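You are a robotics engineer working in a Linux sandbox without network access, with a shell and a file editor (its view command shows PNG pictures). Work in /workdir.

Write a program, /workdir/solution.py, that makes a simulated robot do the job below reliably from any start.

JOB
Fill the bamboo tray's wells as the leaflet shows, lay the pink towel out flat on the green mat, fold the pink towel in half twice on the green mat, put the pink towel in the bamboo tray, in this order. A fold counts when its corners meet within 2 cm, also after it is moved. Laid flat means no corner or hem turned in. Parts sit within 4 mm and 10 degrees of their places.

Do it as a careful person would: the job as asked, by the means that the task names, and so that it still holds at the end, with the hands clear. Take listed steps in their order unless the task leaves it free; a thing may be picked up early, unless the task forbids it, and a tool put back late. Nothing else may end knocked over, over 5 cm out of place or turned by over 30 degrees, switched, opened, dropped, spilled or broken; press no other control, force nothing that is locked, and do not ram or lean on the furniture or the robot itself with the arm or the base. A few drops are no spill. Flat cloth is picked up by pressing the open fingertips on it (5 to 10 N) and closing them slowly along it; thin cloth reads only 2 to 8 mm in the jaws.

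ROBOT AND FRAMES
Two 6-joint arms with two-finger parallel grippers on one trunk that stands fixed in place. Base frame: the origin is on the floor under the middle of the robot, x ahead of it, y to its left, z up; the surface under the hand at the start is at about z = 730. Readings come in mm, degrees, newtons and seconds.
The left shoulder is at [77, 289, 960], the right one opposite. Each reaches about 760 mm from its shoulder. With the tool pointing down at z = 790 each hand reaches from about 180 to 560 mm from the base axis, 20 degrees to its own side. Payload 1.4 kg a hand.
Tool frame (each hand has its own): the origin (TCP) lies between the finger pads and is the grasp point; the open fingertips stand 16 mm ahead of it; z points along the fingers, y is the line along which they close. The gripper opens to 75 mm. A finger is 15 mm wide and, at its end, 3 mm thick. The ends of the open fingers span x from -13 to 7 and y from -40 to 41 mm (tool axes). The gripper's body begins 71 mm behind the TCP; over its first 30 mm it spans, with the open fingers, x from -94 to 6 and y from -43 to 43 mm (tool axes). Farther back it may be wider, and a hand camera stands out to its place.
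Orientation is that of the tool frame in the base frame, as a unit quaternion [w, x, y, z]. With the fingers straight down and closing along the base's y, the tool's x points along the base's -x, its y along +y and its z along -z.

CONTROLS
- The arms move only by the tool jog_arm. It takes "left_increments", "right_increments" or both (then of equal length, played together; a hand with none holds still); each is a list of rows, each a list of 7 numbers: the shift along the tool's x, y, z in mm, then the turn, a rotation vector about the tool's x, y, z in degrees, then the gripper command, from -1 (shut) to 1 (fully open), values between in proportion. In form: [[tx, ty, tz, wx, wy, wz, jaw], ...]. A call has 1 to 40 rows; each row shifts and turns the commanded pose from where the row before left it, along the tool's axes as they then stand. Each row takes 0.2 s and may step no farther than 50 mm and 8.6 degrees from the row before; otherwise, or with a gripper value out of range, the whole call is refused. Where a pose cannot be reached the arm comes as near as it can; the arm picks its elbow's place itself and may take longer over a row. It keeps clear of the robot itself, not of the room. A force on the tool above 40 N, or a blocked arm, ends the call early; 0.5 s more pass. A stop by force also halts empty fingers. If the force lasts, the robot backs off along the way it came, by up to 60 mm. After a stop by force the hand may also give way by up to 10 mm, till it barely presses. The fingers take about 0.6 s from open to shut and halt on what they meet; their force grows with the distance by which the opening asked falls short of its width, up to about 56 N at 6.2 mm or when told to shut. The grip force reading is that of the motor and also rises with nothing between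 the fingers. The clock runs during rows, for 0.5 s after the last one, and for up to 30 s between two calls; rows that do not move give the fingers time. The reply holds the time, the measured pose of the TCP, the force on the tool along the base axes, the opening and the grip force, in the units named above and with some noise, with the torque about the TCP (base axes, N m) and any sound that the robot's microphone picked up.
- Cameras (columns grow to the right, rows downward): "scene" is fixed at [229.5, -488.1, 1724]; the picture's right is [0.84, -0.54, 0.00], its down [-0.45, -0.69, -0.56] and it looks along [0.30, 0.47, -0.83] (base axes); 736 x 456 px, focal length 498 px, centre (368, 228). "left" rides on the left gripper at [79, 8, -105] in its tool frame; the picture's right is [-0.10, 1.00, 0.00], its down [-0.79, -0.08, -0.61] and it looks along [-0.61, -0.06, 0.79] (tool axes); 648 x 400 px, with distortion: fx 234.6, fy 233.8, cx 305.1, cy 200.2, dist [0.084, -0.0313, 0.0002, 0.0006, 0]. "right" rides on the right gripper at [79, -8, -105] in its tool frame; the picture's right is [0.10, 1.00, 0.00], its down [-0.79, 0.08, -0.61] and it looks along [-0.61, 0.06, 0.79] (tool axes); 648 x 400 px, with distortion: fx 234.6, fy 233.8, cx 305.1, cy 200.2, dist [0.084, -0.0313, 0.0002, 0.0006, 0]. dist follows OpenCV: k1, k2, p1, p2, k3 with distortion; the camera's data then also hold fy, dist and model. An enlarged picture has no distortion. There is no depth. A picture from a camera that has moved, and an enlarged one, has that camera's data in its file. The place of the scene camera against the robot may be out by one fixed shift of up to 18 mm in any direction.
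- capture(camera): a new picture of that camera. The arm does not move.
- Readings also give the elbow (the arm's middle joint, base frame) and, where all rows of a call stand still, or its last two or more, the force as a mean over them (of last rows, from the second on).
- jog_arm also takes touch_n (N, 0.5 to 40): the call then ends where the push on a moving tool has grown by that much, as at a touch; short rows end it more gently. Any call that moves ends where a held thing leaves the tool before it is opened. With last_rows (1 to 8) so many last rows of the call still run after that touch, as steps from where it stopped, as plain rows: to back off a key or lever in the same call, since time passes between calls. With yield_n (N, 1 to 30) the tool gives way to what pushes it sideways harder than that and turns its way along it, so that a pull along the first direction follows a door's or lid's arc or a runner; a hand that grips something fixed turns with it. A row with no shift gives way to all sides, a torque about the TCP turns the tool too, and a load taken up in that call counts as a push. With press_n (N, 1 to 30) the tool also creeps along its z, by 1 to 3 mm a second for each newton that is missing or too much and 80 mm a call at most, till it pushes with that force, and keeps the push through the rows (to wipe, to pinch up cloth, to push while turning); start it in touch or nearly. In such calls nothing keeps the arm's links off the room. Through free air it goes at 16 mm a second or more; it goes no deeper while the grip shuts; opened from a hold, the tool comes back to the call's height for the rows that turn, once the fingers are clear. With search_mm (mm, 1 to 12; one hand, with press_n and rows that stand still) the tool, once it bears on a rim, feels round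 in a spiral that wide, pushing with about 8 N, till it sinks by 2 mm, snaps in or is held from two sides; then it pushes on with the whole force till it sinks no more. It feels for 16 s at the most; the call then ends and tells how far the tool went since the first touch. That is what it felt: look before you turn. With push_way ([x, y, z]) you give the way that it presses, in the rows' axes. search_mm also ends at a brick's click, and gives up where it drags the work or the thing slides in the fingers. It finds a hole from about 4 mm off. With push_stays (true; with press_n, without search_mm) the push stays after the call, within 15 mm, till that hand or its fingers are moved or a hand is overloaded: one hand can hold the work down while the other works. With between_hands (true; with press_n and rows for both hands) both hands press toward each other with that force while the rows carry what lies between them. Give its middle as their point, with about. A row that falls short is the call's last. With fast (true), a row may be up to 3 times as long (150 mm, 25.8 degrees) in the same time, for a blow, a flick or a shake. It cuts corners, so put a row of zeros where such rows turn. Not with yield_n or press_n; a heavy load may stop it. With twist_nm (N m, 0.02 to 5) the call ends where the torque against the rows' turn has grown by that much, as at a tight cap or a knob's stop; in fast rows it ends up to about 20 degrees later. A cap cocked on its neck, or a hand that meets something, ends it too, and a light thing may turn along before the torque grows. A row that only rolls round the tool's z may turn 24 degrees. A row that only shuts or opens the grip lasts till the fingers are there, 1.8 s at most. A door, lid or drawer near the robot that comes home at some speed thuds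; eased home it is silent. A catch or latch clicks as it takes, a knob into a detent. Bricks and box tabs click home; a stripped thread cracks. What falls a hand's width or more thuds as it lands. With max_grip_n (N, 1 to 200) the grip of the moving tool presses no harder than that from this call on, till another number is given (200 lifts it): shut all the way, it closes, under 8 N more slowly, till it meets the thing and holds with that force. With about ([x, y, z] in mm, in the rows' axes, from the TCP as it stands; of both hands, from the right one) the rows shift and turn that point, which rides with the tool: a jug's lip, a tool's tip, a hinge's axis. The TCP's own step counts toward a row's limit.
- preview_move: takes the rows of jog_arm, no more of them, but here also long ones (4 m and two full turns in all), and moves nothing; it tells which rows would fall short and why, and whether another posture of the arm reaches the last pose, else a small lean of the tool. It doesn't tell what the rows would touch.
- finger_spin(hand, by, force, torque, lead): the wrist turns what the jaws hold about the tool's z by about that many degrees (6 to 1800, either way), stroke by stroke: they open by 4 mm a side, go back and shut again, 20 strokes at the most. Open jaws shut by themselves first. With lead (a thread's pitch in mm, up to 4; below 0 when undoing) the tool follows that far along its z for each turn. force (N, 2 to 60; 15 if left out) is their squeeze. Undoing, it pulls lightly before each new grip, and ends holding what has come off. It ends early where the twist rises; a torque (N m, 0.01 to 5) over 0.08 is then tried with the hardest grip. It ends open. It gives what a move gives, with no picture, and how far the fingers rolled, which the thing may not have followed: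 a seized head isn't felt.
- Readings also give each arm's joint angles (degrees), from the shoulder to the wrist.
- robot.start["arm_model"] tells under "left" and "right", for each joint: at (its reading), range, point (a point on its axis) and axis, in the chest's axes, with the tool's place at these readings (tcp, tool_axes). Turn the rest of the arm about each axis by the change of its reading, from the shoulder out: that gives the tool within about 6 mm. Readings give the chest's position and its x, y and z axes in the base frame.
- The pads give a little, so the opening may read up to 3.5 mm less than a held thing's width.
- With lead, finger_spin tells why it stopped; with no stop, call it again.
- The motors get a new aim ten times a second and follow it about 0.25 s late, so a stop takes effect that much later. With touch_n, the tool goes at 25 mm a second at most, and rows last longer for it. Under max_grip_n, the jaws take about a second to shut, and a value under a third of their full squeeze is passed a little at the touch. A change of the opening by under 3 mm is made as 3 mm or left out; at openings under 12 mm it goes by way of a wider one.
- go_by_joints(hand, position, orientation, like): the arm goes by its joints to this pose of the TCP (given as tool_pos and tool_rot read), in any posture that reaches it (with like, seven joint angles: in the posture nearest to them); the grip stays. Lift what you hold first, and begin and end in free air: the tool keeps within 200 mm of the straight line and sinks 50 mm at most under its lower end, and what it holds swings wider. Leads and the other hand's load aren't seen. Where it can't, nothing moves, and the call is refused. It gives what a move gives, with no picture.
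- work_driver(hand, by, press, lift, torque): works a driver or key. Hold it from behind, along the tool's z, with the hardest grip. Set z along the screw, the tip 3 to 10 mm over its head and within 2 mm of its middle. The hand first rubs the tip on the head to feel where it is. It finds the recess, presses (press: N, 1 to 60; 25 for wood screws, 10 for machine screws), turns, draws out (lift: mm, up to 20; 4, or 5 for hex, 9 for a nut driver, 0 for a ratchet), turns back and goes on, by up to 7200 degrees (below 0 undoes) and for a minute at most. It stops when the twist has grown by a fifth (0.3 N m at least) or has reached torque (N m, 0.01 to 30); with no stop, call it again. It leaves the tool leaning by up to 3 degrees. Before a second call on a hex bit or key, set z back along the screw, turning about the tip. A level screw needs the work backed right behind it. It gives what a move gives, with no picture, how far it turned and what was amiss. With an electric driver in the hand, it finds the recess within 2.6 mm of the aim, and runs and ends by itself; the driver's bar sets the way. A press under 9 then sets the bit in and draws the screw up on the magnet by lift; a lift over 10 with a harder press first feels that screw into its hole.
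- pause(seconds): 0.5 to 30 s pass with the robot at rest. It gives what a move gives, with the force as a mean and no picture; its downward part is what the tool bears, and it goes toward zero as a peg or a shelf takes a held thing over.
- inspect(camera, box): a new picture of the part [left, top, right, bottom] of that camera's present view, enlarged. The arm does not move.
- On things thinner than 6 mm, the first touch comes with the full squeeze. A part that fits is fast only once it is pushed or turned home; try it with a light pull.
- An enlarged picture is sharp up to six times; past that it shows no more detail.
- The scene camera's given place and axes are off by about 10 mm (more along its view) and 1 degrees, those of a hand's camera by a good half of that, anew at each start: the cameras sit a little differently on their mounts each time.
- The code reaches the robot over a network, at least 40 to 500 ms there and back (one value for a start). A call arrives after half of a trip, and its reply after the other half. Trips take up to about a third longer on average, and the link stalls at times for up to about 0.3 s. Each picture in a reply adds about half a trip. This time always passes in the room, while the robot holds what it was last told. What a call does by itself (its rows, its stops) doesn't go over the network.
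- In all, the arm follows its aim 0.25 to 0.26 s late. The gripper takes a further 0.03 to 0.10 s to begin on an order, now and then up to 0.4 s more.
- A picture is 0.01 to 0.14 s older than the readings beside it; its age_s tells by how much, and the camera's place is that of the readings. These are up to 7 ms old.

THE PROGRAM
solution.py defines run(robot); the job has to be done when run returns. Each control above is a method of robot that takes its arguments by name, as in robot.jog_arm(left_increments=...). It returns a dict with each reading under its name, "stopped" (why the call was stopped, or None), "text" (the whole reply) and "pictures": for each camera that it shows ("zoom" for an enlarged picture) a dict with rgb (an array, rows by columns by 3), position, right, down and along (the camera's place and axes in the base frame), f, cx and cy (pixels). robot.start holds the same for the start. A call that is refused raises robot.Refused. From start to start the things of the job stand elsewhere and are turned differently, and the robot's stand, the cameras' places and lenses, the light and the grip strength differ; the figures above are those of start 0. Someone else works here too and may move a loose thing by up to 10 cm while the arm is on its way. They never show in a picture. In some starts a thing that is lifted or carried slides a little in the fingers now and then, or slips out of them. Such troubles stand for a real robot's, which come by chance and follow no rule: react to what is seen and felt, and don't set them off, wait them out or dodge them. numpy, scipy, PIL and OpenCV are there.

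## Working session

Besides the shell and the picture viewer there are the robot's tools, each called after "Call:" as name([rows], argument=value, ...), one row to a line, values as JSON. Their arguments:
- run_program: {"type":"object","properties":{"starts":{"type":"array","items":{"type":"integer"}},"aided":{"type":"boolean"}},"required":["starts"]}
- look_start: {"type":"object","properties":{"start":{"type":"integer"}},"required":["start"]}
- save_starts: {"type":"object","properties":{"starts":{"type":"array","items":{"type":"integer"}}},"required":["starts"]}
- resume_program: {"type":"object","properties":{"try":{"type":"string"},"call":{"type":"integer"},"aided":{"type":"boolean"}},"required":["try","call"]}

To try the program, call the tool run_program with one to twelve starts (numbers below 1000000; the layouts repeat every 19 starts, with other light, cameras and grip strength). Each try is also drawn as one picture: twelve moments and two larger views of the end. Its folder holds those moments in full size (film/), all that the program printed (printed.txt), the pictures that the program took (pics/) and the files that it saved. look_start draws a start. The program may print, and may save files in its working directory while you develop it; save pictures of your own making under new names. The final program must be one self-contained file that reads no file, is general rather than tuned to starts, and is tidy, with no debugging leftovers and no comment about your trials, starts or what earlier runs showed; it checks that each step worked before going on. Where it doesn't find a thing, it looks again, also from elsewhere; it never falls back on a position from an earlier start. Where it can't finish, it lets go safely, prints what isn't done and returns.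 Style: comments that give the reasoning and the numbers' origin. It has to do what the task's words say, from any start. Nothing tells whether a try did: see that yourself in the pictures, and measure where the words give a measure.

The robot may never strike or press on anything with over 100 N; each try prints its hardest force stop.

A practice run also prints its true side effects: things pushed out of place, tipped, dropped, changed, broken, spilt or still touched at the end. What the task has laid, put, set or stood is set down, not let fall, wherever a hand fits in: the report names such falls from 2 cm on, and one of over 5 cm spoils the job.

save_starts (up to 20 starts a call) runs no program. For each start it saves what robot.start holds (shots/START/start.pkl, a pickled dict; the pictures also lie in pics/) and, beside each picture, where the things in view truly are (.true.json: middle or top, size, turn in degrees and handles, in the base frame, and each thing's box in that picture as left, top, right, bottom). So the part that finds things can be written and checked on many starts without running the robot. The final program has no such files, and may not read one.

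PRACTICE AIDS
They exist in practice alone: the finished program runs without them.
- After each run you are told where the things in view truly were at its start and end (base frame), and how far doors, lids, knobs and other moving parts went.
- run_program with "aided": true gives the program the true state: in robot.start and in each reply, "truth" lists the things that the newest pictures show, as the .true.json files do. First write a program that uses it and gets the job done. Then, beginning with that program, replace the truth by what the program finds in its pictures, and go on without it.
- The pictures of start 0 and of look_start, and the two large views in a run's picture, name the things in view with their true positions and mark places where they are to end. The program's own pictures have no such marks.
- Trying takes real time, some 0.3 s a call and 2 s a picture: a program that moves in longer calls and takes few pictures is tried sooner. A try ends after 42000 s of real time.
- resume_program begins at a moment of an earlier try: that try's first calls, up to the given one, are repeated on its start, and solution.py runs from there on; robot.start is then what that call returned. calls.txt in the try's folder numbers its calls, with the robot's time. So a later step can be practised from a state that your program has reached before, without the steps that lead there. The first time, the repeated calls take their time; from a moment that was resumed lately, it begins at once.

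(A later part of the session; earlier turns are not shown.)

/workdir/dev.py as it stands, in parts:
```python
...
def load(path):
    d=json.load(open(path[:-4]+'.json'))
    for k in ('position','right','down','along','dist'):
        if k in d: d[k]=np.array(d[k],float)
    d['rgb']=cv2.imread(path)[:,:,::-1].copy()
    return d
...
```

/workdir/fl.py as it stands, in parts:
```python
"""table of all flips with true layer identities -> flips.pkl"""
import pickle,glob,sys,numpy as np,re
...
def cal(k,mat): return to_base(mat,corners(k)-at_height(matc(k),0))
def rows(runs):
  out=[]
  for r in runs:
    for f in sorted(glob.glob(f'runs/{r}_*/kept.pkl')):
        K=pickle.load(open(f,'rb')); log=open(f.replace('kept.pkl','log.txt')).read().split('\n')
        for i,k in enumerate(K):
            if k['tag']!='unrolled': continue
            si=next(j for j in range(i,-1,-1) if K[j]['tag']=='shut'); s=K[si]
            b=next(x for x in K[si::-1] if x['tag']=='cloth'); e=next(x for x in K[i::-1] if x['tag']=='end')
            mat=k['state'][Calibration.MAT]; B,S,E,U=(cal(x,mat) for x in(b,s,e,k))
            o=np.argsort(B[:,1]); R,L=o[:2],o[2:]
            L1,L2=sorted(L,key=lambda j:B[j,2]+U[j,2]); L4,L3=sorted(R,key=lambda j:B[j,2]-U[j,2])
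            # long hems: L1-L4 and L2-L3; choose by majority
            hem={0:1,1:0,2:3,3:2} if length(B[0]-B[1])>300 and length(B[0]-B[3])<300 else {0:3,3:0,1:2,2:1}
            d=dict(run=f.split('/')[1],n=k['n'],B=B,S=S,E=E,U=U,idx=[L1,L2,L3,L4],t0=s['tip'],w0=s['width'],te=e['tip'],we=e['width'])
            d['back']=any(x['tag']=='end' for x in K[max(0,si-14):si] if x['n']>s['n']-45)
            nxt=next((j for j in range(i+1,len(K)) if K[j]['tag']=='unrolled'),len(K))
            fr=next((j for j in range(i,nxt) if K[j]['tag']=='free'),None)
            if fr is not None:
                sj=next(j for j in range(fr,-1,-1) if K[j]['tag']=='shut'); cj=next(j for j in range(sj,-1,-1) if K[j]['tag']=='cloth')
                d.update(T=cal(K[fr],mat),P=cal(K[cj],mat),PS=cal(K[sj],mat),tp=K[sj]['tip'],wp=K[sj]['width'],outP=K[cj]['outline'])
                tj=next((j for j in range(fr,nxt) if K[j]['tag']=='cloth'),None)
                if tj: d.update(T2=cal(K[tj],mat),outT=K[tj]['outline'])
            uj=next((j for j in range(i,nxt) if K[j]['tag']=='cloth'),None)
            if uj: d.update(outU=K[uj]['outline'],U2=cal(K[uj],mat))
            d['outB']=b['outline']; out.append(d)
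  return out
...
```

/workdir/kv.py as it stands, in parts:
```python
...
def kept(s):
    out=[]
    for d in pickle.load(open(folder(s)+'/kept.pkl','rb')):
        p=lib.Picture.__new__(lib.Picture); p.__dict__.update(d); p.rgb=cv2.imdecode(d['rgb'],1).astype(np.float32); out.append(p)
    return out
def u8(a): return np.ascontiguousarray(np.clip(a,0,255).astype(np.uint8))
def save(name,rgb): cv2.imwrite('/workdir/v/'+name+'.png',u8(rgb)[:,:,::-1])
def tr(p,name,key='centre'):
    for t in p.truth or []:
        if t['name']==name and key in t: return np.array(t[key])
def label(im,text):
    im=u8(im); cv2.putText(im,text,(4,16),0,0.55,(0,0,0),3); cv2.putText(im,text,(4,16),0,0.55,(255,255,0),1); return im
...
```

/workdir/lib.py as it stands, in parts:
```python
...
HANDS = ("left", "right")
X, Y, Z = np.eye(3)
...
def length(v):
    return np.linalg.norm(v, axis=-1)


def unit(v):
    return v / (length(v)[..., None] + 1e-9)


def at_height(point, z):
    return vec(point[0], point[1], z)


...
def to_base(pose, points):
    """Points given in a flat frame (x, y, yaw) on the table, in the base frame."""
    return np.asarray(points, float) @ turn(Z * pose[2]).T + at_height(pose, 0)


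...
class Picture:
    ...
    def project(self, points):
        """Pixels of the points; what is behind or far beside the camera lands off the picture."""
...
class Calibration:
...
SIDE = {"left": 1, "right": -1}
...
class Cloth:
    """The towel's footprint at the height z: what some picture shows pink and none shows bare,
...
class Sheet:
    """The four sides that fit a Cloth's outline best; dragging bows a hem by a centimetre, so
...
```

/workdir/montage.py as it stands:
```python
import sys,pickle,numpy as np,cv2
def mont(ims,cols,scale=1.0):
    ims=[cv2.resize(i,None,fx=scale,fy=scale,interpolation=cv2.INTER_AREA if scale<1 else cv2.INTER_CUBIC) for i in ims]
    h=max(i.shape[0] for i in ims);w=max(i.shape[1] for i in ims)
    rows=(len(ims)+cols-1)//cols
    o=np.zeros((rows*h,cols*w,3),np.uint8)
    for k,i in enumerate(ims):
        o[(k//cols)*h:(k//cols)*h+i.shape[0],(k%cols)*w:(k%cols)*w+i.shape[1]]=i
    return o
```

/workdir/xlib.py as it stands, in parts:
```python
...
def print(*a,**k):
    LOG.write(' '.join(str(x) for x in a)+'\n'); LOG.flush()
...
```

```bash
cd /workdir && cat > t74.py <<'EOF'
import pickle,glob,numpy as np
from lib import *
from fl import cal
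np.set_printoptions(suppress=True,linewidth=200,precision=0)
for f in sorted(glob.glob('runs/095_*/kept.pkl')):
    K=pickle.load(open(f,'rb'))
    for i,k in enumerate(K):
        if k['tag']=='end' and K[i+1]['tag']=='down':
            mat=k['state'][Calibration.MAT]; s=next(x for x in K[i::-1] if x['tag']=='shut')
            S,E,D,U=(cal(x,mat) for x in(s,k,K[i+1],K[i+2])); L=np.argsort(E[:,2])[:2]; Rr=np.argsort(E[:,2])[2:]
            print(f[5:16],'S->E',(E[L]-S[L]).mean(0)[:2],'E->D',(D[L]-E[L]).mean(0)[:2],'hand',(K[i+1]['tip']-k['tip']),'D->U',(U[L]-D[L]).mean(0)[:2],'flapU-tipD',(U[Rr]-K[i+1]['tip'])[:,1],'leftD-tipD',(D[L].mean(0)-K[i+1]['tip'])[1].round())
EOF
python t74.py; python kv.py 095_start19 shut,end,down,unrolled >/dev/null; python kv.py 095_start19 | tr ' ' '\n' | grep -n 'end\|down\|unroll' | head
```

```text
095_start19 S->E [0. 0.] E->D [-2.  5.] hand [ -2.  15. -13.] D->U [ 1. 10.] flapU-tipD [47. 61.] leftD-tipD 48.0
095_start20 S->E [0. 0.] E->D [-2.  5.] hand [ -5.  12. -12.] D->U [2. 9.] flapU-tipD [52. 62.] leftD-tipD 52.0
095_start21 S->E [0. 0.] E->D [3. 3.] hand [  6.  10. -10.] D->U [-0.  3.] flapU-tipD [-132.   19.] leftD-tipD 49.0
095_start23 S->E [-0.  0.] E->D [-2.  0.] hand [-4.  6. -9.] D->U [0. 8.] flapU-tipD [44. 50.] leftD-tipD 46.0
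095_start26 S->E [0. 0.] E->D [-2.  6.] hand [-5. 13. -8.] D->U [-2.  3.] flapU-tipD [41. 49.] leftD-tipD 50.0
095_start27 S->E [0. 0.] E->D [-7.  2.] hand [ -5.   9. -10.] D->U [0. 6.] flapU-tipD [42. 54.] leftD-tipD 49.0
095_start31 S->E [0. 0.] E->D [0. 0.] hand [-1.  6. -9.] D->U [-0.  5.] flapU-tipD [42. 58.] leftD-tipD 49.0
095_start32 S->E [0. 0.] E->D [3. 6.] hand [  6.  13. -10.] D->U [ 3. 10.] flapU-tipD [49. 56.] leftD-tipD 51.0
095_start33 S->E [0. 0.] E->D [-0.  2.] hand [ -0.  12. -13.] D->U [2. 6.] flapU-tipD [41. 56.] leftD-tipD 48.0
095_start36 S->E [0. 0.] E->D [-2.  3.] hand [ -4.  13. -13.] D->U [ 2. 12.] flapU-tipD [44. 51.] leftD-tipD 46.0
113:112:end#318
114:113:down#322
115:114:unrolled#326
```

```bash
cd /workdir && python - <<'EOF'
import re
s=open('fl.py').read()
a=s.index("            L1,L2=sorted(L"); b=s.index("            d=dict(run")
s=s[:a]+"""            hem={0:1,1:0,2:3,3:2}
            L1,L2=sorted(L,key=lambda j:B[j,2]+U[j,2]+E[j,2]+B[hem[j],2]-0.3*U[hem[j],2]); L4,L3=hem[L1],hem[L2]
"""+s[b:]
open('fl.py','w').write(s)
EOF
python fl.py 095 101 102 104; cat > t75.py <<'EOF'
import pickle,numpy as np
from lib import *
np.set_printoptions(suppress=True,linewidth=200,precision=0)
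R=pickle.load(open('flips.pkl','rb'))
def frame(out,C):
    c=Cloth.__new__(Cloth); c.outline=out; sh=Sheet(c,C.mean(0)-out.mean(0)); al=sh.along
    if abs(unit(at_height(C.mean(0)-sh.middle,0))@al)<0.6: al=unit(np.cross(al,Z)); al*=np.sign(al@(C.mean(0)-sh.middle))
    return np.stack([al,np.cross(al,Z)]).T,sh
def rel(C,A): return (C-C[1])@A
def mx(C): return max(length((a-b)[:2]) for a in C for b in C)
f=lambda X:' '.join('%3d,%-3d'%tuple(np.round(x)) for x in X[[0,2,3]])
S=[];Tr=[]
for d in R:
    if 'outT' not in d or 'outU' not in d: continue
    i=d['idx']; U,P,T=(d[k][i] for k in('U2','P','T2'))
    (AU,su),(AP,sp),(AT,st)=frame(d['outU'],U),frame(d['outP'],P),frame(d['outT'],T)
    u,p,t=rel(U,AU),rel(P,AP),rel(T,AT); tip=(d['tp']-P[1])@AP
    print(d['run'][2:].replace('start',''),'U',f(u),'m%2d'%mx(U),'slide',f(p-u),'carry',f(t-p),'m%2d'%mx(T),'w%.0f'%d['wp'],'tip',tip,'z',T[:,2]-735, 'dT',round(mx(d['T'][i])))
    if mx(U)<33: S.append(p-u); Tr.append(t-p)
print(np.mean(S,0).T,np.std(S,0).T,np.mean(Tr,0).T,np.std(Tr,0).T,sep='\n')
EOF
python t75.py
```

```text
62
5_19 U   2,10    4,7    -9,12  m14 slide   1,0    -1,-2   -5,-4  carry -13,-5   -1,-1    2,-1  m14 w14 tip [-42.  62.] z [ 3.  5. 12. 22.] dT 14
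5_20 U   1,7     0,5    -9,13  m15 slide   0,0     0,0    -4,-2  carry -14,-7    1,-2    5,-1  m16 w15 tip [-47.  61.] z [ 3.  3. 12. 21.] dT 16
5_23 U  -4,10   -5,3   -11,6   m12 slide   0,1    -2,-2   -4,-2  carry  -8,-4    3,-1    7,1   m12 w14 tip [-50.  61.] z [ 3.  5. 12. 25.] dT 13
5_26 U  -5,9    -6,10  -13,23  m26 slide   0,0    -1,-2   -7,-6  carry  -1,-5    4,3     4,5   m27 w12 tip [-48.  63.] z [ 3.  8. 23. 23.] dT 28
5_27 U  -2,7    -1,9   -12,14  m18 slide  -1,1    -1,0    -5,-3  carry -13,-4    5,-1    9,3   m18 w15 tip [-51.  62.] z [ 3.  3. 15. 19.] dT 18
5_31 U   2,8     5,10  -11,11  m16 slide   1,-1   -2,-2   -3,-5  carry -12,-5    1,-3    5,1   m13 w15 tip [-47.  63.] z [ 3.  5. 16. 21.] dT 13
5_32 U  -3,6    -7,2   -13,13  m18 slide   0,1    -1,0    -7,-4  carry  -8,2     2,1     4,-4  m16 w12 tip [-46.  55.] z [ 3.  5. 18. 26.] dT 16
5_33 U   1,10    3,6   -12,9   m15 slide   1,0    -1,-2   -3,-3  carry  -3,-4   -2,-5   -2,-4  m17 w15 tip [-50.  62.] z [ 3.  8. 16. 21.] dT 17
5_36 U   1,14   -6,3   -13,16  m20 slide  -1,1    -1,0    -8,-5  carry   6,2    11,7    15,6   m18 w13 tip [-44.  61.] z [ 3.  6. 12. 23.] dT 18
1_38 U   2,13   12,-7    5,3   m22 slide   0,0     0,0    -6,-3  carry  -9,-6    0,-2    2,1   m24 w14 tip [-34.  58.] z [ 3.  8. 11. 20.] dT 25
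1_40 U  -2,11    1,0   -15,2   m16 slide  -1,0    -1,-2   -8,-7  carry  -4,-2   -5,-7    4,-6  m23 w12 tip [-45.  51.] z [ 3.  7. 13. 19.] dT 23
1_41 U   4,21   14,-5   -6,1   m27 slide   0,1    -2,-1   -1,-3  carry   5,4     5,2     9,4   m30 w14 tip [-30.  61.] z [ 3.  3.  3. 17.] dT 30
1_46 U  -1,12   20,3     6,11  m22 slide   0,0    -1,-2   -4,-4  carry  -6,-6   -2,-3    1,-4  m25 w13 tip [-33.  58.] z [ 3.  7.  6. 18.] dT 25
1_49 U   2,7    12,0     3,5   m12 slide  -1,0     0,0    -2,0   carry  -7,-3   -3,-3   -2,-10 m16 w15 tip [-31.  54.] z [ 3.  7. 11. 20.] dT 17
2_45 U   3,21    3,12  -14,16  m21 slide   1,1    -1,-3   -3,-4  carry  -6,1     1,5     5,6   m22 w14 tip [-46.  65.] z [ 3.  3. 13. 21.] dT 23
2_47 U   7,12    1,2   -18,10  m25 slide  -1,0    -1,-1   -6,-3  carry -11,-1   -7,0    -1,-8  m25 w13 tip [-44.  56.] z [ 3.  9. 14. 22.] dT 25
2_48 U   5,7    29,11    9,19  m31 slide  -1,1    -2,0    -4,-3  carry   8,4    -2,-2    5,5   m26 w14 tip [-27.  63.] z [ 3.  8.  8. 23.] dT 27
2_50 U  -1,6    -1,7   -14,23  m27 slide   0,1    -1,-2   -6,-7  carry  -2,-3    0,0     4,3   m25 w16 tip [-49.  64.] z [ 3. 11. 18. 28.] dT 25
2_53 U   5,14   26,6     2,11  m27 slide  -1,0    -2,0    -5,-5  carry  -2,-3    2,-2   11,1   m26 w13 tip [-31.  62.] z [ 3.  8.  3. 26.] dT 26
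4_59 U   1,10  -11,-10 -21,-4  m26 slide   0,-1   -1,-1  -10,-4  carry  -5,0    -4,6     1,6   m30 w14 tip [-47.  56.] z [ 3.  8. 16. 22.] dT 30
4_61 U   7,6    41,-6   22,-4  m41 slide   0,1     1,3    -6,1   carry   1,3    -5,-2    3,2   m37 w12 tip [-11.  59.] z [ 3.  7.  3. 16.] dT 38
4_64 U  -3,-19  -3,-3    8,-16 m19 slide   0,0    -5,-5   -1,-1  carry -12,-5    4,4     1,2   m28 w14 tip [-43.  43.] z [ 3.  3. 21.  7.] dT 28
4_65 U   3,15   -8,4   -66,17  m69 slide  -1,0     1,-2   50,-15 carry -12,-6   -5,0    -1,2   m18 w13 tip [-47.  60.] z [ 3.  8. 18. 23.] dT 18
4_67 U  -6,8   -10,-10 -16,-4  m19 slide   0,0     0,-2   -5,-3  carry  -1,-3   -3,-5    3,0   m22 w13 tip [-49.  53.] z [ 3.  9. 12. 22.] dT 23
4_69 U   0,6    -2,6    -8,17  m18 slide   0,0     0,0    -7,-3  carry -13,-4   -5,1     3,-3  m15 w13 tip [-41.  52.] z [ 3.  6. 14. 21.] dT 16
4_70 U   0,8     2,-1  -14,-3  m17 slide   0,0     0,-1   -3,-2  carry  -9,5    -7,-2   -3,3   m20 w13 tip [-47.  60.] z [ 3.  7.  9. 20.] dT 20
4_71 U  -3,7    -2,4   -10,10  m14 slide   0,0    -2,-1   -8,-3  carry -14,-6   -3,-8   -2,-15 m22 w13 tip [-44.  56.] z [ 3.  8. 18. 20.] dT 22
4_73 U  -5,8    -9,-1  -16,6   m16 slide  -1,-1   -2,-1   -3,-3  carry  -2,1     2,-4    1,-8  m18 w13 tip [-46.  54.] z [ 3.  7. 15. 24.] dT 18
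4_75 U   0,5     9,3    -6,10  m16 slide   0,0    -2,-1   -7,-5  carry  -7,-4   -1,-1    3,7   m19 w14 tip [-43.  59.] z [ 3.  9. 14. 22.] dT 19
[[-0.  0. -1. -5.]
 [ 0.  0. -1. -4.]]
[[1. 0. 1. 2.]
 [1. 0. 1. 2.]]
[[-6.  0. -0.  3.]
 [-2.  0. -1. -0.]]
[[6. 0. 4. 4.]
 [3. 0. 4. 6.]]
```

```bash
cd /workdir && cat > t76.py <<'EOF'
import pickle,numpy as np
from lib import *
np.set_printoptions(suppress=True,linewidth=200,precision=0)
R=pickle.load(open('flips.pkl','rb'))
def sheet(out):
    c=Cloth.__new__(Cloth); c.outline=out; return Sheet(c,Y)
def mx(C): return max(length((a-b)[:2]) for a in C for b in C)
f=lambda X:' '.join('%3d,%-3d'%tuple(np.round(x)) for x in X[[0,2,3]])
T=[]
for d in R:
    if 'outU' not in d: continue
    i=d['idx']; U,B,S=(d[k][i] for k in('U2','B','S')); su,sb=sheet(d['outU']),sheet(d['outB']); A=np.stack([su.along,su.across]).T; AB=np.stack([sb.along,sb.across]).T
    u=(U-U[1])@A; drag=(B[:2]-S[:2]).mean(0)@sb.along
    T.append((u[2,0],f"{d['run'][2:].replace('start','')} {f(u)} m{mx(U):2.0f} d{drag:2.0f} L{su.lengths} W{su.widths} gap{su.gaps[1,0]:2.0f} | F {(B[0]-B[1])@AB} {(B[3]-B[2])@AB} W{sb.widths[::-1]} gaps{sb.gaps[::-1,0]}".replace('. ',' ').replace('.]',']').replace('[ ','[')))
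for _,s in sorted(T): print(s)
EOF
python t76.py
```

```text
1_46  -1,4   -64,2   -88,18  m90 d24 L[200 190] W[142 140] gap 2 | F [-1  5] [-5  5] W[141 133] gaps[1 2]
5_21   1,9   -32,12  -187,-2  m188 d15 L[245 221] W[154 137] gap 1 | F [0 9] [-4  6] W[144 145] gaps[2 1]
4_67  -6,4   -13,-7  -18,-2  m18 d12 L[212 207] W[140 141] gap 7 | F [-7  4] [-9  8] W[140 139] gaps[1 4]
4_59   1,10  -11,-10 -21,-4  m27 d12 L[216 216] W[140 146] gap 9 | F [0 10] [-5  6] W[144 139] gaps[1 4]
4_75  -2,7   -11,-5  -17,-1  m17 d12 L[211 209] W[145 136] gap 5 | F [-2  7] [-8  2] W[143 141] gaps[1 2]
4_67  -6,8   -10,-10 -16,-4  m19 d12 L[212 205] W[138 150] gap 8 | F [-5  9] [-8 11] W[145 139] gaps[3 5]
4_73  -5,8    -9,-1  -16,6   m17 d12 L[213 208] W[143 137] gap 3 | F [-5  8] [-7  9] W[140 137] gaps[2 3]
4_65   3,15   -8,4   -66,17  m69 d10 L[211 211] W[144 142] gap 5 | F [3 15] [-2  5] W[144 141] gaps[2 2]
2_54   3,12   -8,6   -16,12  m20 d12 L[207 210] W[142 146] gap 3 | F [1 12] [-3  8] W[141 141] gaps[1 0]
5_32  -3,6    -7,2   -13,13  m18 d11 L[211 210] W[146 145] gap 2 | F [-4  6] [-9 13] W[147 144] gaps[1 5]
4_59  -5,6    -6,-8  -21,-3  m21 d11 L[215 206] W[140 140] gap 7 | F [-5  6] [-10  11] W[143 144] gaps[0 2]
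4_73  -4,10   -6,-2  -13,0   m14 d14 L[211 207] W[143 140] gap 2 | F [-5 10] [-8  6] W[140 135] gaps[1 3]
5_26  -5,9    -6,10  -13,23  m27 d10 L[219 210] W[139 157] gap 6 | F [-6  7] [-8 17] W[139 142] gaps[1 4]
4_64  -4,9    -6,2   -13,8   m16 d12 L[214 206] W[143 137] gap 3 | F [-6 10] [-8  7] W[142 136] gaps[1 5]
5_36   1,14   -6,3   -13,16  m21 d12 L[207 209] W[142 146] gap 3 | F [0 16] [-2 12] W[144 146] gaps[0 1]
4_71  -5,9    -5,-2  -15,1   m15 d13 L[211 209] W[140 137] gap 2 | F [-5 10] [-4  5] W[145 143] gaps[1 2]
5_23  -4,10   -5,3   -11,6   m13 d13 L[209 205] W[144 138] gap 2 | F [-4 11] [-10   2] W[144 143] gaps[1 2]
1_49   0,8    -4,1   -17,3   m17 d11 L[210 205] W[142 138] gap 2 | F [-2  8] [-6  7] W[141 142] gaps[1 1]
4_64  -3,-19  -3,-3    8,-16 m19 d15 L[221 209] W[146 145] gap 7 | F [-2 -19] [ 2 -14] W[142 142] gaps[3 6]
2_48   1,9    -2,6    -9,14  m17 d11 L[206 211] W[138 150] gap 1 | F [0 9] [-3  9] W[139 138] gaps[1 2]
4_65 -12,18   -2,1   -13,44  m46 d16 L[214 213] W[153 160] gap 4 | F [-14  17] [-15  41] W[147 152] gaps[1 5]
4_71  -3,7    -2,4   -10,10  m14 d13 L[211 213] W[142 141] gap 3 | F [-4  8] [-5 11] W[141 138] gaps[2 3]
4_69   0,6    -2,6    -8,17  m18 d18 L[204 205] W[141 145] gap 3 | F [0 7] [-3 14] W[140 142] gaps[0 3]
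2_50  -1,6    -1,7   -14,23  m27 d 9 L[211 206] W[137 145] gap 4 | F [0 7] [1 18] W[146 151] gaps[2 3]
5_27  -2,7    -1,9   -12,14  m18 d14 L[213 203] W[142 147] gap 6 | F [-3  7] [-7  6] W[143 140] gaps[1 3]
5_20   1,7     0,5    -9,13  m16 d10 L[214 205] W[143 141] gap 2 | F [0 8] [-3 11] W[148 135] gaps[0 1]
1_40  -2,11    1,0   -15,2   m16 d16 L[218 207] W[139 142] gap 5 | F [-3 11] [-9  8] W[145 141] gaps[1 3]
2_50   1,7     1,0   -11,6   m13 d12 L[214 211] W[141 139] gap 3 | F [-0  6] [-4  8] W[146 146] gaps[1 1]
2_47   7,12    1,2   -18,10  m25 d11 L[214 208] W[138 139] gap 2 | F [6 14] [-0 14] W[138 140] gaps[3 0]
2_55   2,7     1,1   -16,4   m17 d13 L[213 202] W[143 136] gap 2 | F [1 8] [-2  6] W[141 139] gaps[1 1]
4_70   0,8     2,-1  -14,-3  m18 d12 L[217 208] W[140 139] gap 4 | F [-1  9] [-7  4] W[141 140] gaps[1 1]
2_45   3,21    3,12  -14,16  m21 d12 L[211 202] W[154 146] gap 9 | F [0 21] [-1 10] W[146 145] gaps[0 0]
5_33   1,10    3,6   -12,9   m15 d10 L[219 204] W[145 138] gap 6 | F [1 11] [-4  8] W[145 145] gaps[1 3]
5_19   2,10    4,7    -9,12  m15 d11 L[219 204] W[141 144] gap 8 | F [1 11] [-2  5] W[151 150] gaps[1 3]
2_47   0,7     5,-5   -8,4   m16 d14 L[216 210] W[140 139] gap 3 | F [-0  8] [-1 15] W[148 151] gaps[1 1]
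5_31   2,8     5,10  -11,11  m16 d18 L[218 200] W[137 140] gap 8 | F [2 8] [-5  6] W[147 148] gaps[2 1]
2_53  -1,12    6,4   -11,10  m17 d16 L[221 206] W[143 146] gap 6 | F [-3 12] [-5 10] W[143 141] gaps[1 1]
1_47   2,16    6,2   -12,8   m20 d20 L[219 206] W[139 146] gap 8 | F [1 17] [0 7] W[149 144] gaps[1 1]
4_61  -2,13    7,0    -6,4   m16 d16 L[222 206] W[142 141] gap 6 | F [-2 13] [-2  7] W[138 137] gaps[2 3]
2_54   2,6     8,3    -9,6   m17 d16 L[217 203] W[140 136] gap 1 | F [3 8] [1 5] W[145 144] gaps[1 1]
1_38   1,9     9,-6   -1,3   m17 d19 L[214 206] W[140 144] gap 2 | F [0 9] [-2  9] W[141 140] gaps[1 1]
4_75   0,5     9,3    -6,10  m17 d20 L[223 210] W[137 139] gap 7 | F [1 5] [-5  7] W[144 144] gaps[0 3]
2_45   3,9    10,12   -3,13  m15 d13 L[216 202] W[138 147] gap11 | F [3 10] [-3  7] W[147 147] gaps[1 1]
1_43   2,13   10,-1   -8,6   m19 d22 L[215 202] W[139 141] gap 3 | F [1 13] [-2 11] W[144 144] gaps[1 1]
1_44   2,22   11,8    -2,16  m22 d17 L[222 201] W[138 148] gap 9 | F [-0 23] [2 13] W[145 144] gaps[1 1]
1_38   2,13   12,-7    5,3   m22 d19 L[210 211] W[140 144] gap 1 | F [1 14] [-2 10] W[142 140] gaps[1 1]
1_49   2,7    12,0     3,5   m12 d22 L[220 210] W[143 135] gap 3 | F [1 8] [-3  7] W[140 141] gaps[1 1]
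1_41   4,21   14,-5   -6,1   m28 d22 L[212 217] W[148 145] gap 5 | F [2 22] [-3 13] W[150 144] gaps[3 1]
1_41  -2,7    16,2     2,3   m18 d25 L[221 205] W[137 143] gap 7 | F [-2  7] [-7  5] W[144 142] gaps[1 1]
1_46  -1,12   20,3     6,11  m23 d22 L[216 214] W[141 141] gap 4 | F [-1 13] [-4 10] W[142 143] gaps[0 3]
4_77   2,8    20,12    3,24  m24 d20 L[212 207] W[116 154] gap14 | F [1 8] [7 26] W[145 136] gaps[1 5]
1_40   0,10   21,0     9,7   m24 d18 L[213 208] W[143 141] gap 3 | F [-1 11] [-4  9] W[147 145] gaps[1 2]
4_77  -3,9    21,6     8,7   m24 d10 L[226 204] W[140 138] gap 9 | F [-3  8] [0 6] W[139 131] gaps[1 9]
2_53   3,8    25,20    6,26  m32 d22 L[227 200] W[131 154] gap18 | F [2 9] [-4  6] W[145 147] gaps[1 1]
2_45   6,15   25,13    2,18  m28 d25 L[221 203] W[136 147] gap13 | F [5 15] [-1 10] W[150 146] gaps[3 2]
2_50   0,7    26,10    5,18  m28 d27 L[229 200] W[138 146] gap12 | F [-1  7] [1 13] W[141 142] gaps[1 1]
2_53   5,14   26,6     2,11  m27 d21 L[230 202] W[140 148] gap10 | F [2 14] [-3  9] W[148 142] gaps[3 1]
2_55   4,8    28,1     6,-1  m28 d 6 L[240 197] W[141 140] gap11 | F [3 9] [0 14] W[138 138] gaps[1 5]
2_48   5,7    29,11    9,19  m31 d26 L[227 204] W[142 151] gap11 | F [4 8] [-5  9] W[139 141] gaps[3 3]
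1_39   4,9    29,5    11,6   m30 d18 L[218 211] W[142 145] gap 3 | F [4 10] [-2  6] W[140 138] gaps[1 2]
4_61   7,6    41,-6   22,-4  m41 d16 L[227 216] W[136 139] gap 3 | F [2 5] [36 -0] W[136 130] gaps[2 3]
```

```bash
cd /workdir && cat > t77.py <<'EOF'
import kv,cv2,numpy as np,sys,glob
from lib import *
from montage import mont
ims=[]
for f in sorted(glob.glob('runs/095_*')):
    for p in kv.kept(f[5:]):
        if p.tag=='zB':
            mat=p.state[Calibration.MAT]; C=to_base(mat,kv.tr(p,'pink towel','own_corners')-at_height(kv.tr(p,'green mat','top'),0))
            c=p.project(C.mean(0)[None])[0].astype(int); v=kv.u8((p.rgb/255)**.8*255)
            v=cv2.copyMakeBorder(v,200,200,200,200,0)[c[1]+200-90:c[1]+200+70,c[0]+200-110:c[0]+200+110]
            ims.append(kv.label(cv2.resize(v,None,fx=1.7,fy=1.7,interpolation=cv2.INTER_CUBIC),f'{f[14:]}{p.hand[0]} f{p.f:.0f}' if hasattr(p,'f') else f[14:]))
print(len(ims)); kv.save('a',mont(ims[:16],4))
EOF
python t77.py; sed -n 1,70p p2_see.py
```

```text
12


# ---------------------------------------------------------------------------------------------
# Pictures and colours
# ---------------------------------------------------------------------------------------------

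# Hulls in tool axes that hold a shut finger and the gripper's body as its own camera sees them.
FINGER_HULL = np.array([(8, -2, 18), (8, 6, 18), (-13, 6, 18), (8, -3, -71), (-94, -3, -71),
                        (8, 35, -60), (-40, 43, -60)], float)
BODY_HULL = np.array([(x, y, z) for x in (-94, 12) for y in (-62, 62) for z in (-62, -100)], float)


class Picture:
    """A picture, with the best known place and axes (right, down, along) of its camera."""

    def __init__(self, data, hand=None):
        self.rgb = cv2.GaussianBlur(np.asarray(data["rgb"], np.float32), (0, 0), 0.6)
        self.focal = vec(data["f"], data.get("fy", data["f"]))
        self.centre = vec(data["cx"], data["cy"])
        self.dist = data.get("dist")
        u, _, vt = np.linalg.svd(np.stack([data["right"], data["down"], data["along"]], 1))
        self.place, self.axes = vec(*data["position"]), u @ vt
        self.hand = hand
        self.size = vec(self.rgb.shape[1], self.rgb.shape[0])

    def project(self, points):
        """Pixels of the points; what is behind or far beside the camera lands off the picture."""
        local = (points - self.place) @ self.axes
        xy = local[..., :2] / np.maximum(local[..., 2:], 1e-3)
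        if self.dist is not None:
            k1, k2 = self.dist[:2]
            r2 = np.minimum((xy**2).sum(-1, keepdims=True), 2.9)  # the polynomial folds beyond
            xy = xy * (1 + k1 * r2 + k2 * r2**2)
        return np.clip(xy * self.focal + self.centre, -1e4, 1e4)

    def rays(self, pixels):
        xy = seen = (np.asarray(pixels, float) - self.centre) / self.focal
        if self.dist is not None:
            k1, k2 = self.dist[:2]
            for _ in range(8):
                r2 = np.minimum((xy**2).sum(-1, keepdims=True), 2.9)
                xy = seen / (1 + k1 * r2 + k2 * r2**2)
        return unit(xy @ self.axes[:, :2].T + self.axes[:, 2])

    def on_level(self, pixels, z):
        """Where the pixels' rays meet the height z."""
        rays = self.rays(pixels)
        return self.place + rays * (z - self.place[2]) / np.minimum(rays[..., 2:], -1e-3)

    def holds(self, pixels, margin=2):
        return ((pixels > margin) & (pixels < self.size - 1 - margin)).all(-1)

    def sample(self, pixels):
        """Colours at an array of pixels (two leading axes); black off the picture."""
        pixels = pixels.astype(np.float32)
        return cv2.remap(self.rgb, pixels[..., 0], pixels[..., 1], cv2.INTER_LINEAR)

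    def colours(self, points):
        return self.sample(self.project(points))

    def hand_mask(self, opening):
        """The pixels that the hand's own fingers and body may cover at this opening."""
        mask = np.zeros(self.rgb.shape[:2], np.uint8)
        finger = FINGER_HULL + Y * opening / 2
        for hull in (finger, finger * (1, -1, 1), BODY_HULL):
            pixels = self.project(self.tool[0] + hull @ self.tool[1].T)
            cv2.fillConvexPoly(mask, cv2.convexHull(np.int32(pixels.round())), 1)
        return mask > 0
```

View /workdir/v/a.png

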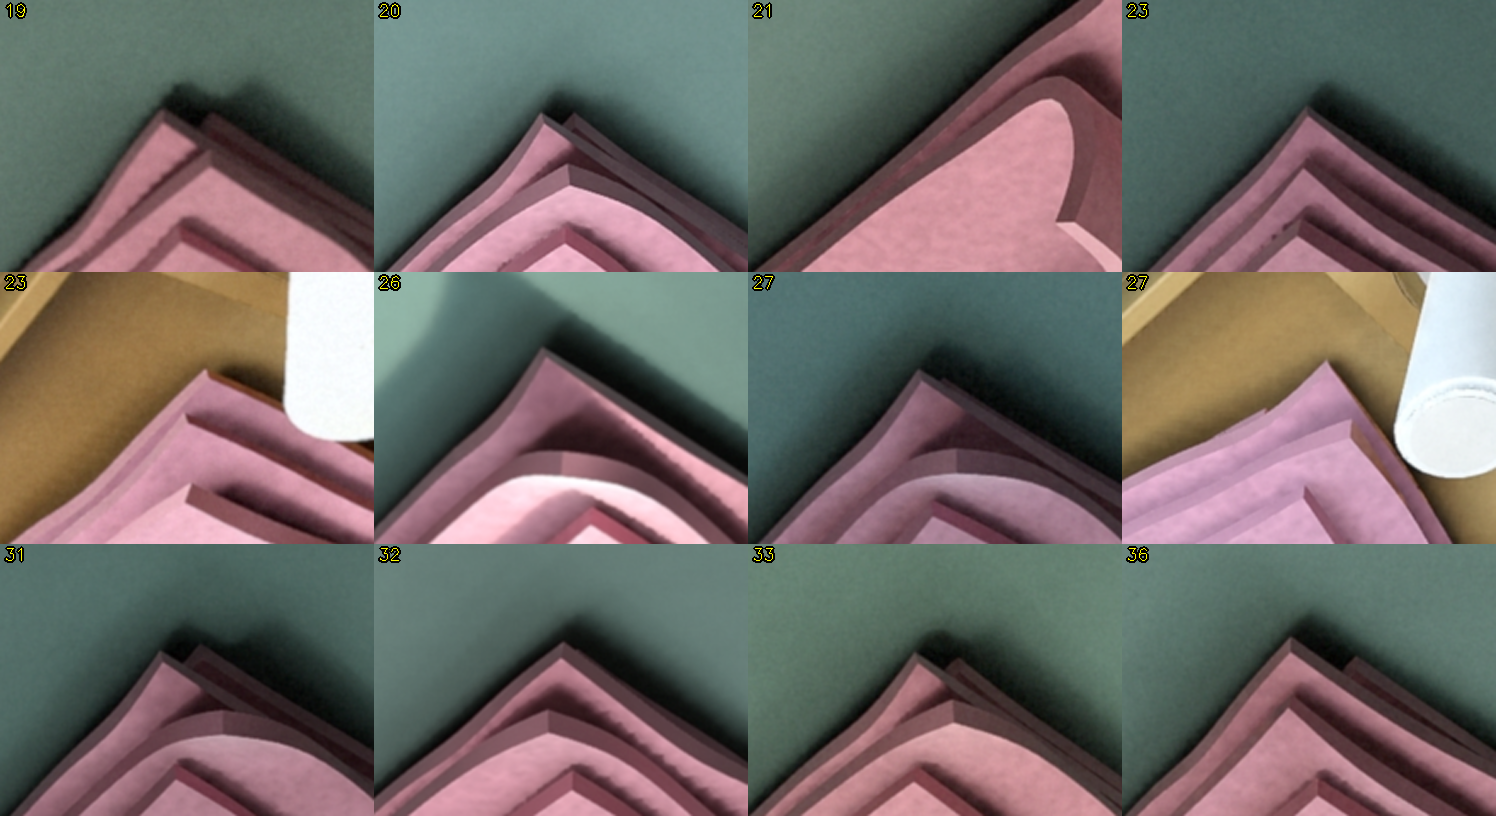

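```bash
cd /workdir && cat > t78.py <<'EOF'
import pickle,glob,numpy as np,sys
from lib import *
from fl import cal
np.set_printoptions(suppress=True,linewidth=200,precision=0)
rows=[]
for r in sys.argv[1:]:
  for f in sorted(glob.glob(f'runs/{r}_*/kept.pkl')):
    K=pickle.load(open(f,'rb'))
    for i,k in enumerate(K):
        if k['tag']=='hang' and K[i+1]['tag']=='hang':
            mat=k['state'][Calibration.MAT]; sh=[x for x in K[:i] if x['tag']=='shut'][-2:]; b=[x for x in K[:i] if x['tag']=='cloth'][-1]
            a=next((x for x in K[i:] if x['tag']=='cloth'),None)
            if a is None: continue
            B,A,H=cal(b,mat),cal(a,mat),cal(k,mat); S0=cal(sh[0],mat); o=np.argsort(-B[:,1])
            for j,hand in enumerate(HANDS):
                near,far=sorted(o[2*j:2*j+2],key=lambda c:B[c,0]); P=B if j==0 else S0
                t=sh[j]['tip']; w=unit(at_height(P[far]-P[near],0)); off=(t-(P[near]+P[far])/2)@w; ins=(t-(P[near]+P[far])/2)@np.cross(w,Z)*SIDE[hand]
                th=K[i+j]['tip']; d=A[near]-A[far]
                rows.append((-d[0],off,f"{f[7:17].replace('start','')} {hand[0]} off {off:4.1f} in {ins:2.0f} hem {length(P[far]-P[near]):.0f} w{sh[j]['width']:.1f} {K[i+j]['width']:.1f} hang {length(H[near]-th):.0f}/{length(H[far]-th):.0f} top longer {-d[0]:3.0f} left {d[1]:3.0f}"))
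rows.sort()
for x in rows:
    if not 3<x[0]<14: print(x[2])
G=np.array([x[:2] for x in rows if 3<x[0]<14]); print(len(G),len(rows),G.mean(0).round(1).tolist(),G.std(0).round(1).tolist(),np.corrcoef(G.T)[0,1], np.percentile(G[:,1],[0,10,50,90,100]).tolist())
EOF
python t78.py 095 101 102 104
```

```text
4_75/ r off -2.7 in  4 hem 269 w3.7 3.6 hang 119/125 top longer   2 left   8
5_23/ r off -1.1 in 14 hem 270 w4.0 4.0 hang 120/127 top longer   2 left  10
1_38/ l off  2.7 in  5 hem 271 w3.9 3.8 hang 120/116 top longer  14 left  -1
2_47/ l off  6.6 in  4 hem 273 w4.0 3.9 hang 123/120 top longer  14 left  -6
2_53/ l off  4.2 in  5 hem 268 w3.4 3.4 hang 122/121 top longer  14 left  -2
4_64/ r off  3.3 in 12 hem 275 w4.2 4.0 hang 123/124 top longer  14 left   3
2_45/ l off -0.8 in  2 hem 271 w3.5 3.5 hang 122/123 top longer  15 left  -4
4_65/ l off  4.7 in  4 hem 271 w4.2 4.0 hang 124/119 top longer  15 left  -2
2_47/ r off  4.8 in 10 hem 278 w3.9 3.9 hang 123/127 top longer  15 left   1
5_36/ l off  0.0 in  6 hem 273 w5.8 3.6 hang 123/120 top longer  16 left  -0
4_65/ l off  2.0 in  6 hem 271 w4.0 3.9 hang 126/120 top longer  16 left  15
1_47/ l off  5.1 in  4 hem 273 w3.6 3.6 hang 121/117 top longer  17 left  -1
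5_26/ r off -2.0 in  2 hem 254 w4.2 3.8 hang 122/123 top longer  17 left   8
4_64/ l off  1.8 in  2 hem 273 w3.8 3.5 hang 124/116 top longer  18 left  -0
2_50/ r off  3.0 in  3 hem 272 w3.9 3.6 hang 124/121 top longer  18 left  -1
2_45/ l off  9.3 in  1 hem 250 w3.5 3.5 hang 124/115 top longer  21 left  -0
1_41/ l off  5.0 in  6 hem 269 w4.0 3.6 hang 122/121 top longer  22 left  -2
1_44/ l off  1.4 in  7 hem 271 w3.4 3.4 hang 123/119 top longer  23 left   1
4_77/ r off  6.1 in  5 hem 273 w3.6 3.6 hang 124/124 top longer  26 left  -6
4_65/ r off 16.1 in 23 hem 275 w2.7 2.5 hang 135/109 top longer  40 left  17
106 126 [8.5, 1.7] [2.4, 3.0] 0.002826923438415869 [-8.159837604667056, -1.0124094335765155, 1.4373269945809062, 4.080395844445758, 13.132383574563459]
```

```bash
cd /workdir && sed -n 300,505p p4_parts.py; ./lg 104_start68 '^#(8[6-9]|9[0-9]) ' 250 | head -24
```

```text
    note("top", top - rough, yaw, contrast)  # DEV
    return (top - PART_HEIGHT * Z, yaw) if contrast > 0.42 else None


def press_down(rig, hand, force, openings, **options):
    """Lets the hand creep straight down till it presses with that force, a row for each opening."""
    down = [round(float(k), 3) for k in -rig.pose(hand)[1][2]]
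    return rig.grip({hand: openings}, press_n=force, push_way=down, **options)


HELD_BOX = (205, 70, 405, 275)  # holds all of a gripped part


class Held:
    """A part that a hand has just gripped where it stood; the pads have centred and squared it."""

    def __init__(self, rig, hand, part, foot):
        self.rig, self.hand, self.part = rig, hand, part
        place, axes = rig.pose(hand)
        self.foot_in_tool = (foot - place) @ axes * (1, 0, 1)
        self.heading = bearing(axes[:, 1]) - 90
        self.pitch = math.degrees(math.atan2(-axes[2, 0], -axes[2, 2]))
        # A bottle's faint edges tell its place about as well as the look before the grip did.
        self.edges = part_edges(part)
        self.follow(self.snap(), self.edges[0], X, (-7, 7), 1 if part.square else 0.5)

    def snap(self):
        picture = self.rig.snap(self.hand, HELD_BOX)
        keep("held", picture)  # DEV
        return picture

    def follow(self, picture, edges, way, limits, trust=1.0, least=0.0):
        """Finds how far the part's edges lie off along a way (in the axes of part_edges) and takes
        that into account, unless it is less than `least`."""
        place, axes = picture.tool
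        near = unit(at_height(axes[:, 0], 0))
        upright = np.stack([near, np.cross(Z, near), Z], 1)
        offsets = np.arange(*limits, 0.25)
        shifts = (offsets[:, None, None] * way + np.array([-Y, 0 * Y, Y])).reshape(-1, 1, 3)
        points = place + axes @ self.foot_in_tool + (shifts + edges[:, 0]) @ upright.T
        score = edge_contrast(picture, self.part, points, edges[:, 1] @ upright.T).mean(1)
        score = score.reshape(-1, 3).max(1)
        offset = offsets[np.argmax(score - 0.004 * abs(offsets))]
        note("follow", way, offset, score.max())  # DEV
        if score.max() > 0.3 and abs(offset) >= least:
            self.foot_in_tool = self.foot_in_tool + trust * offset * (upright @ way) @ axes

    def check(self):
        """Follows what has happened to the lifted part: it may slide, and the soft block may also
        tilt, which moves its foot along the pads. False if the part has slipped out."""
        if self.is_there():
            picture = self.snap()
            self.follow(picture, self.edges[1], -Z, (-6, 31), least=4.5)
            if self.part.square:
                self.follow(picture, self.edges[0], X, (-12, 12))
        return self.is_there()

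    def foot(self):
        place, axes = self.rig.pose(self.hand)
        return place + axes @ self.foot_in_tool

    def pose(self, foot, heading):
        axes = attitude(heading, self.pitch)
        return foot - axes @ self.foot_in_tool, axes

    def is_there(self):
        give = 11 if self.part.square else 3.5  # foam reads thinner the harder it is held
        return -give < self.rig.width[self.hand] - self.part.width < 3


def take_part(rig, number, feet):
    """Grips a part by its top. Gives it as Held, with the heading that it needs at its well; None
    if it was not where it had been seen."""
    part, calibration = PARTS[number], rig.calibration
    yaw = calibration.tray[2]
    for _ in range(3):
        planned, planned_yaw = feet[number], yaw
        hand, axes, spin = plan_grasp(rig, number, feet, yaw)
        note("plan", part.name, hand, bearing(-axes[:, 0]), math.degrees(math.asin(-axes[2, 0])), spin)  # DEV
        rig.travel({hand: part_pose(part, planned + (114 - part.hold) * Z, axes), other(hand): rest_pose(other(hand))},
                   {hand: part.width + 26}, rest=2)
        seen = sight_part(rig, hand, part, planned)
        if seen is None:
            rig.missed[number].append(planned)
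            return None
        feet[number], yaw = seen[0], seen[1] if part.square else yaw
        if length(feet[number] - planned) < 10 and abs(yaw - planned_yaw) < 8:
            break
    else:
        return None
    axes, in_tray = turn(Z * (yaw - planned_yaw)) @ axes, from_base(calibration.tray, feet[number])
    if not rig.move({hand: [part_pose(part, feet[number] + up * Z, axes) for up in (96 - part.hold, 0)]}, 70, rest=1):
        return None
    # A finger that met the cap first would tip the bottle, so the hand is centred once more.
    picture = rig.look(hand)
    feet[number] = to_base(calibration.tray, in_tray)
    note("centre", picture.fitted, (rig.pose(hand)[0] - part_pose(part, feet[number], axes)[0]) @ axes)  # DEV
    rig.settle({hand: part_pose(part, feet[number], axes)}, within=1.5, tries=2)
    rig.grip({hand: [part.width + 8, 0]}, rest=1, max_grip_n=part.grip)
    held = Held(rig, hand, part, feet[number])
    dev_held(rig, held, "gripped", look=True)  # DEV
    return (held, held.heading + spin) if held.is_there() else None


def lower_part(rig, held, number, heading, along):
    """Brings the foot down to the mouth of its well, `along` mm off in the pads' direction. Coming
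    down in steps takes out what friction has left, on the side where it will stay."""
    def above(height):
        return held.pose(at_height(well_of(rig.calibration, number), RACK_Z + height)
                         + along * toward(heading), heading)

    for height in (10, 7, 4.5, 3, 2):
        rig.move({held.hand: [above(height)]}, 30, rest=1)
        if height == 7:
            rig.look(held.hand)
        if height < 5 and length((rig.pose(held.hand)[0] - above(0)[0])[:2]) < 0.9:
            break
    rig.move({held.hand: [above(-3)]}, 30, rest=1)


def sink_part(rig, held, number, heading):
    """Lowers the held part into its well, aiming by pictures of the rack. True once it is in.
    A bottle has 1.5 mm all round and its rounded foot finds the way from 1 mm more; the pads centre
    it between them but not along them, so if it lands on the rim it is tried a step farther along.
    The block has only 1 mm and a sharp edge, but is held firmly enough to feel its way in."""
    hand, square = held.hand, held.part.square

    def depth():
        return RACK_Z - held.foot()[2]

    for along in (0, 0, -2.3, 2.3) if square else (0, -2.3, 2.3, -4.6, 4.6, 0):
        above = at_height(well_of(rig.calibration, number), RACK_Z + CARRY_GAP)
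        rig.move({hand: [held.pose(above, heading)]}, 80, rest=2)
        if not shows_tray(rig.look(hand)) or not held.check():
            return False
        dev_held(rig, held, "hover", number, look=True)  # DEV
        heading += wrap(rig.calibration.tray[2] - heading, 90) * square
        lower_part(rig, held, number, heading, along)
        before = -math.inf
        while before + 3 < depth() < RACK_Z - WELL_FLOOR_Z - 2:
            before = depth()
            press_down(rig, hand, 3, [0] * 10)
            dev_held(rig, held, f"pressed {along}", number)  # DEV
        if square and depth() < 8:
            press_down(rig, hand, 3, [0] * 6, search_mm=5)
            rig.calibration.loosen_tray(6)
            dev_held(rig, held, f"pressed search", number)  # DEV
        if depth() >= 12:
            return held.is_there()
        rig.calibration.loosen_tray(2)
        rig.shift({hand: (depth() + 8) * Z}, 40)
    return False


def leave_part(rig, hand, part):
    """Opens by 4 mm a side, which keeps the fingers off the next well's part, and rises clear."""
    rig.grip({hand: max(rig.width[hand], part.width + 8)}, rest=1)
    place, axes = rig.pose(hand)
    above = at_height(place, max(place[2], PARTS_TOP + 42))
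    rig.move({hand: [(above, axes)]}, 100)
    rig.grip({hand: 55}, rest=1)


def seat_part(rig, number, feet):
    """One try at taking a part to its well; it ends with the hands empty and above the parts.
    True if the part is then seen standing in its well."""
    taken = take_part(rig, number, feet)
    sunk = False
    if taken is not None:
        held, heading = taken
        start, hand = feet[number], held.hand
        way = way_to_well(rig.calibration.tray, start, number, feet[:number] + feet[number + 1:])
        stages = list(zip(way, np.linspace(held.heading, heading, len(way))))
        rig.move({hand: [held.pose(*stages[0])]}, 50, rest=1)
        if held.check():
            rig.move({hand: [held.pose(*stage) for stage in stages]}, 110)
        sunk = held.is_there() and sink_part(rig, held, number, heading)
        if not sunk and held.is_there():  # back to where it stood, to be gripped afresh
            rig.move({hand: [held.pose(*stage) for stage in stages[::-1]]}, 80, rest=1)
            if held.check():
                rig.move({hand: [held.pose(start + 3 * Z, held.heading)]}, 40)
                press_down(rig, hand, 3, [0] * 8)
    for low in [hand for hand in HANDS if rig.pose(hand)[0][2] < PARTS_TOP + 35]:
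        leave_part(rig, low, PARTS[number])
    if not sunk:
        return False
    rig.calibration.empty_wells.discard(number)
    picture = rig.look(hand)
    top = well_of(rig.calibration, number) + PART_HEIGHT * Z
    seen, _, contrast = fit_top(rig.close_up(picture, circle(top, 25, 8)[:, 0], 0), PARTS[number],
                                top, 7, [rig.calibration.tray[2]])
    note("seated?", seen - top, contrast)  # DEV
    return contrast > 0.4 and length(seen - top) < 5


def fill_wells(rig):
    seated = set()
    for number, part in enumerate(PARTS):
        for attempt in range(5):
            # In a single view glare may pass for the white base coat, and parts may hide others.
            if seat_part(rig, number, find_parts(rig, seated, 1 if number and not attempt else 2)):
                seated.add(number)
                break
            rig.calibration.empty_wells.add(number)
        else:
            raise Trouble(f"the {part.name} does not go into its well")
#86 107s sight gloss coat [-4.  2.  0.] 0.6 [102  91  29]
#86 107s SPOTERR [([-2, 0], 0.58)]
#87 107s top [ 2.1  0.3 74. ] -133.8 0.94471216
#88 110s   jog 7  r [301.9, -158.1, 797.9] F[-1.1, 0.0, 1.8] w41.7 g0.0 
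#89 110s centre [64 73  8] [-1.5 -0.2 -1.6]
#90 110s   jog 1  r [300.8, -157.8, 797.1] F[0.8, 0.1, 1.1] w41.7 g0.1 
#91 113s   jog 3 {'max_grip_n': 25} r [300.4, -157.5, 796.7] F[-1.4, -1.7, 1.7] w15.7 g21.7 
#92 113s follow [1. 0. 0.] -0.2 0.6
#92 113s HELD gripped w 15.7 [ 2.6  0.  62.3] F [-1.4, -1.7, 1.7] true centre-model [ 0.3 -1.2 -0. ] tilt 1
#93 116s   jog 7  r [303.0, -157.4, 832.1] F[0.5, 0.8, -2.1] w15.1 g22.5 
#94 116s follow [-0. -0. -1.] 23.0 0.8
#95 119s   jog 13  r [484.2, -209.3, 872.1] F[-4.7, -0.6, -0.6] w15.1 g22.1 
#95 119s out of reach right [ 538.3 -199.8  874.8] [10.6 69.2 20.3 87.1 -1.3 -2.4]
#95 119s Traceback (most recent call last):
#96 121s   jog 7  r [477.8, -211.2, 805.6] F[-1.1, 0.4, 26.9] w15.7 g25.9 
#97 123s   jog 3  r [478.4, -210.2, 809.8] F[-0.6, 0.4, 0.6] w44.2 g0.1 
#98 126s   jog 8  r [486.7, -210.7, 848.0] F[0.4, -0.1, -2.2] w44.2 g0.1 
#99 127s   jog 6  r [476.8, -210.0, 942.0] F[2.4, 0.6, -0.8] w44.2 g0.1 
```

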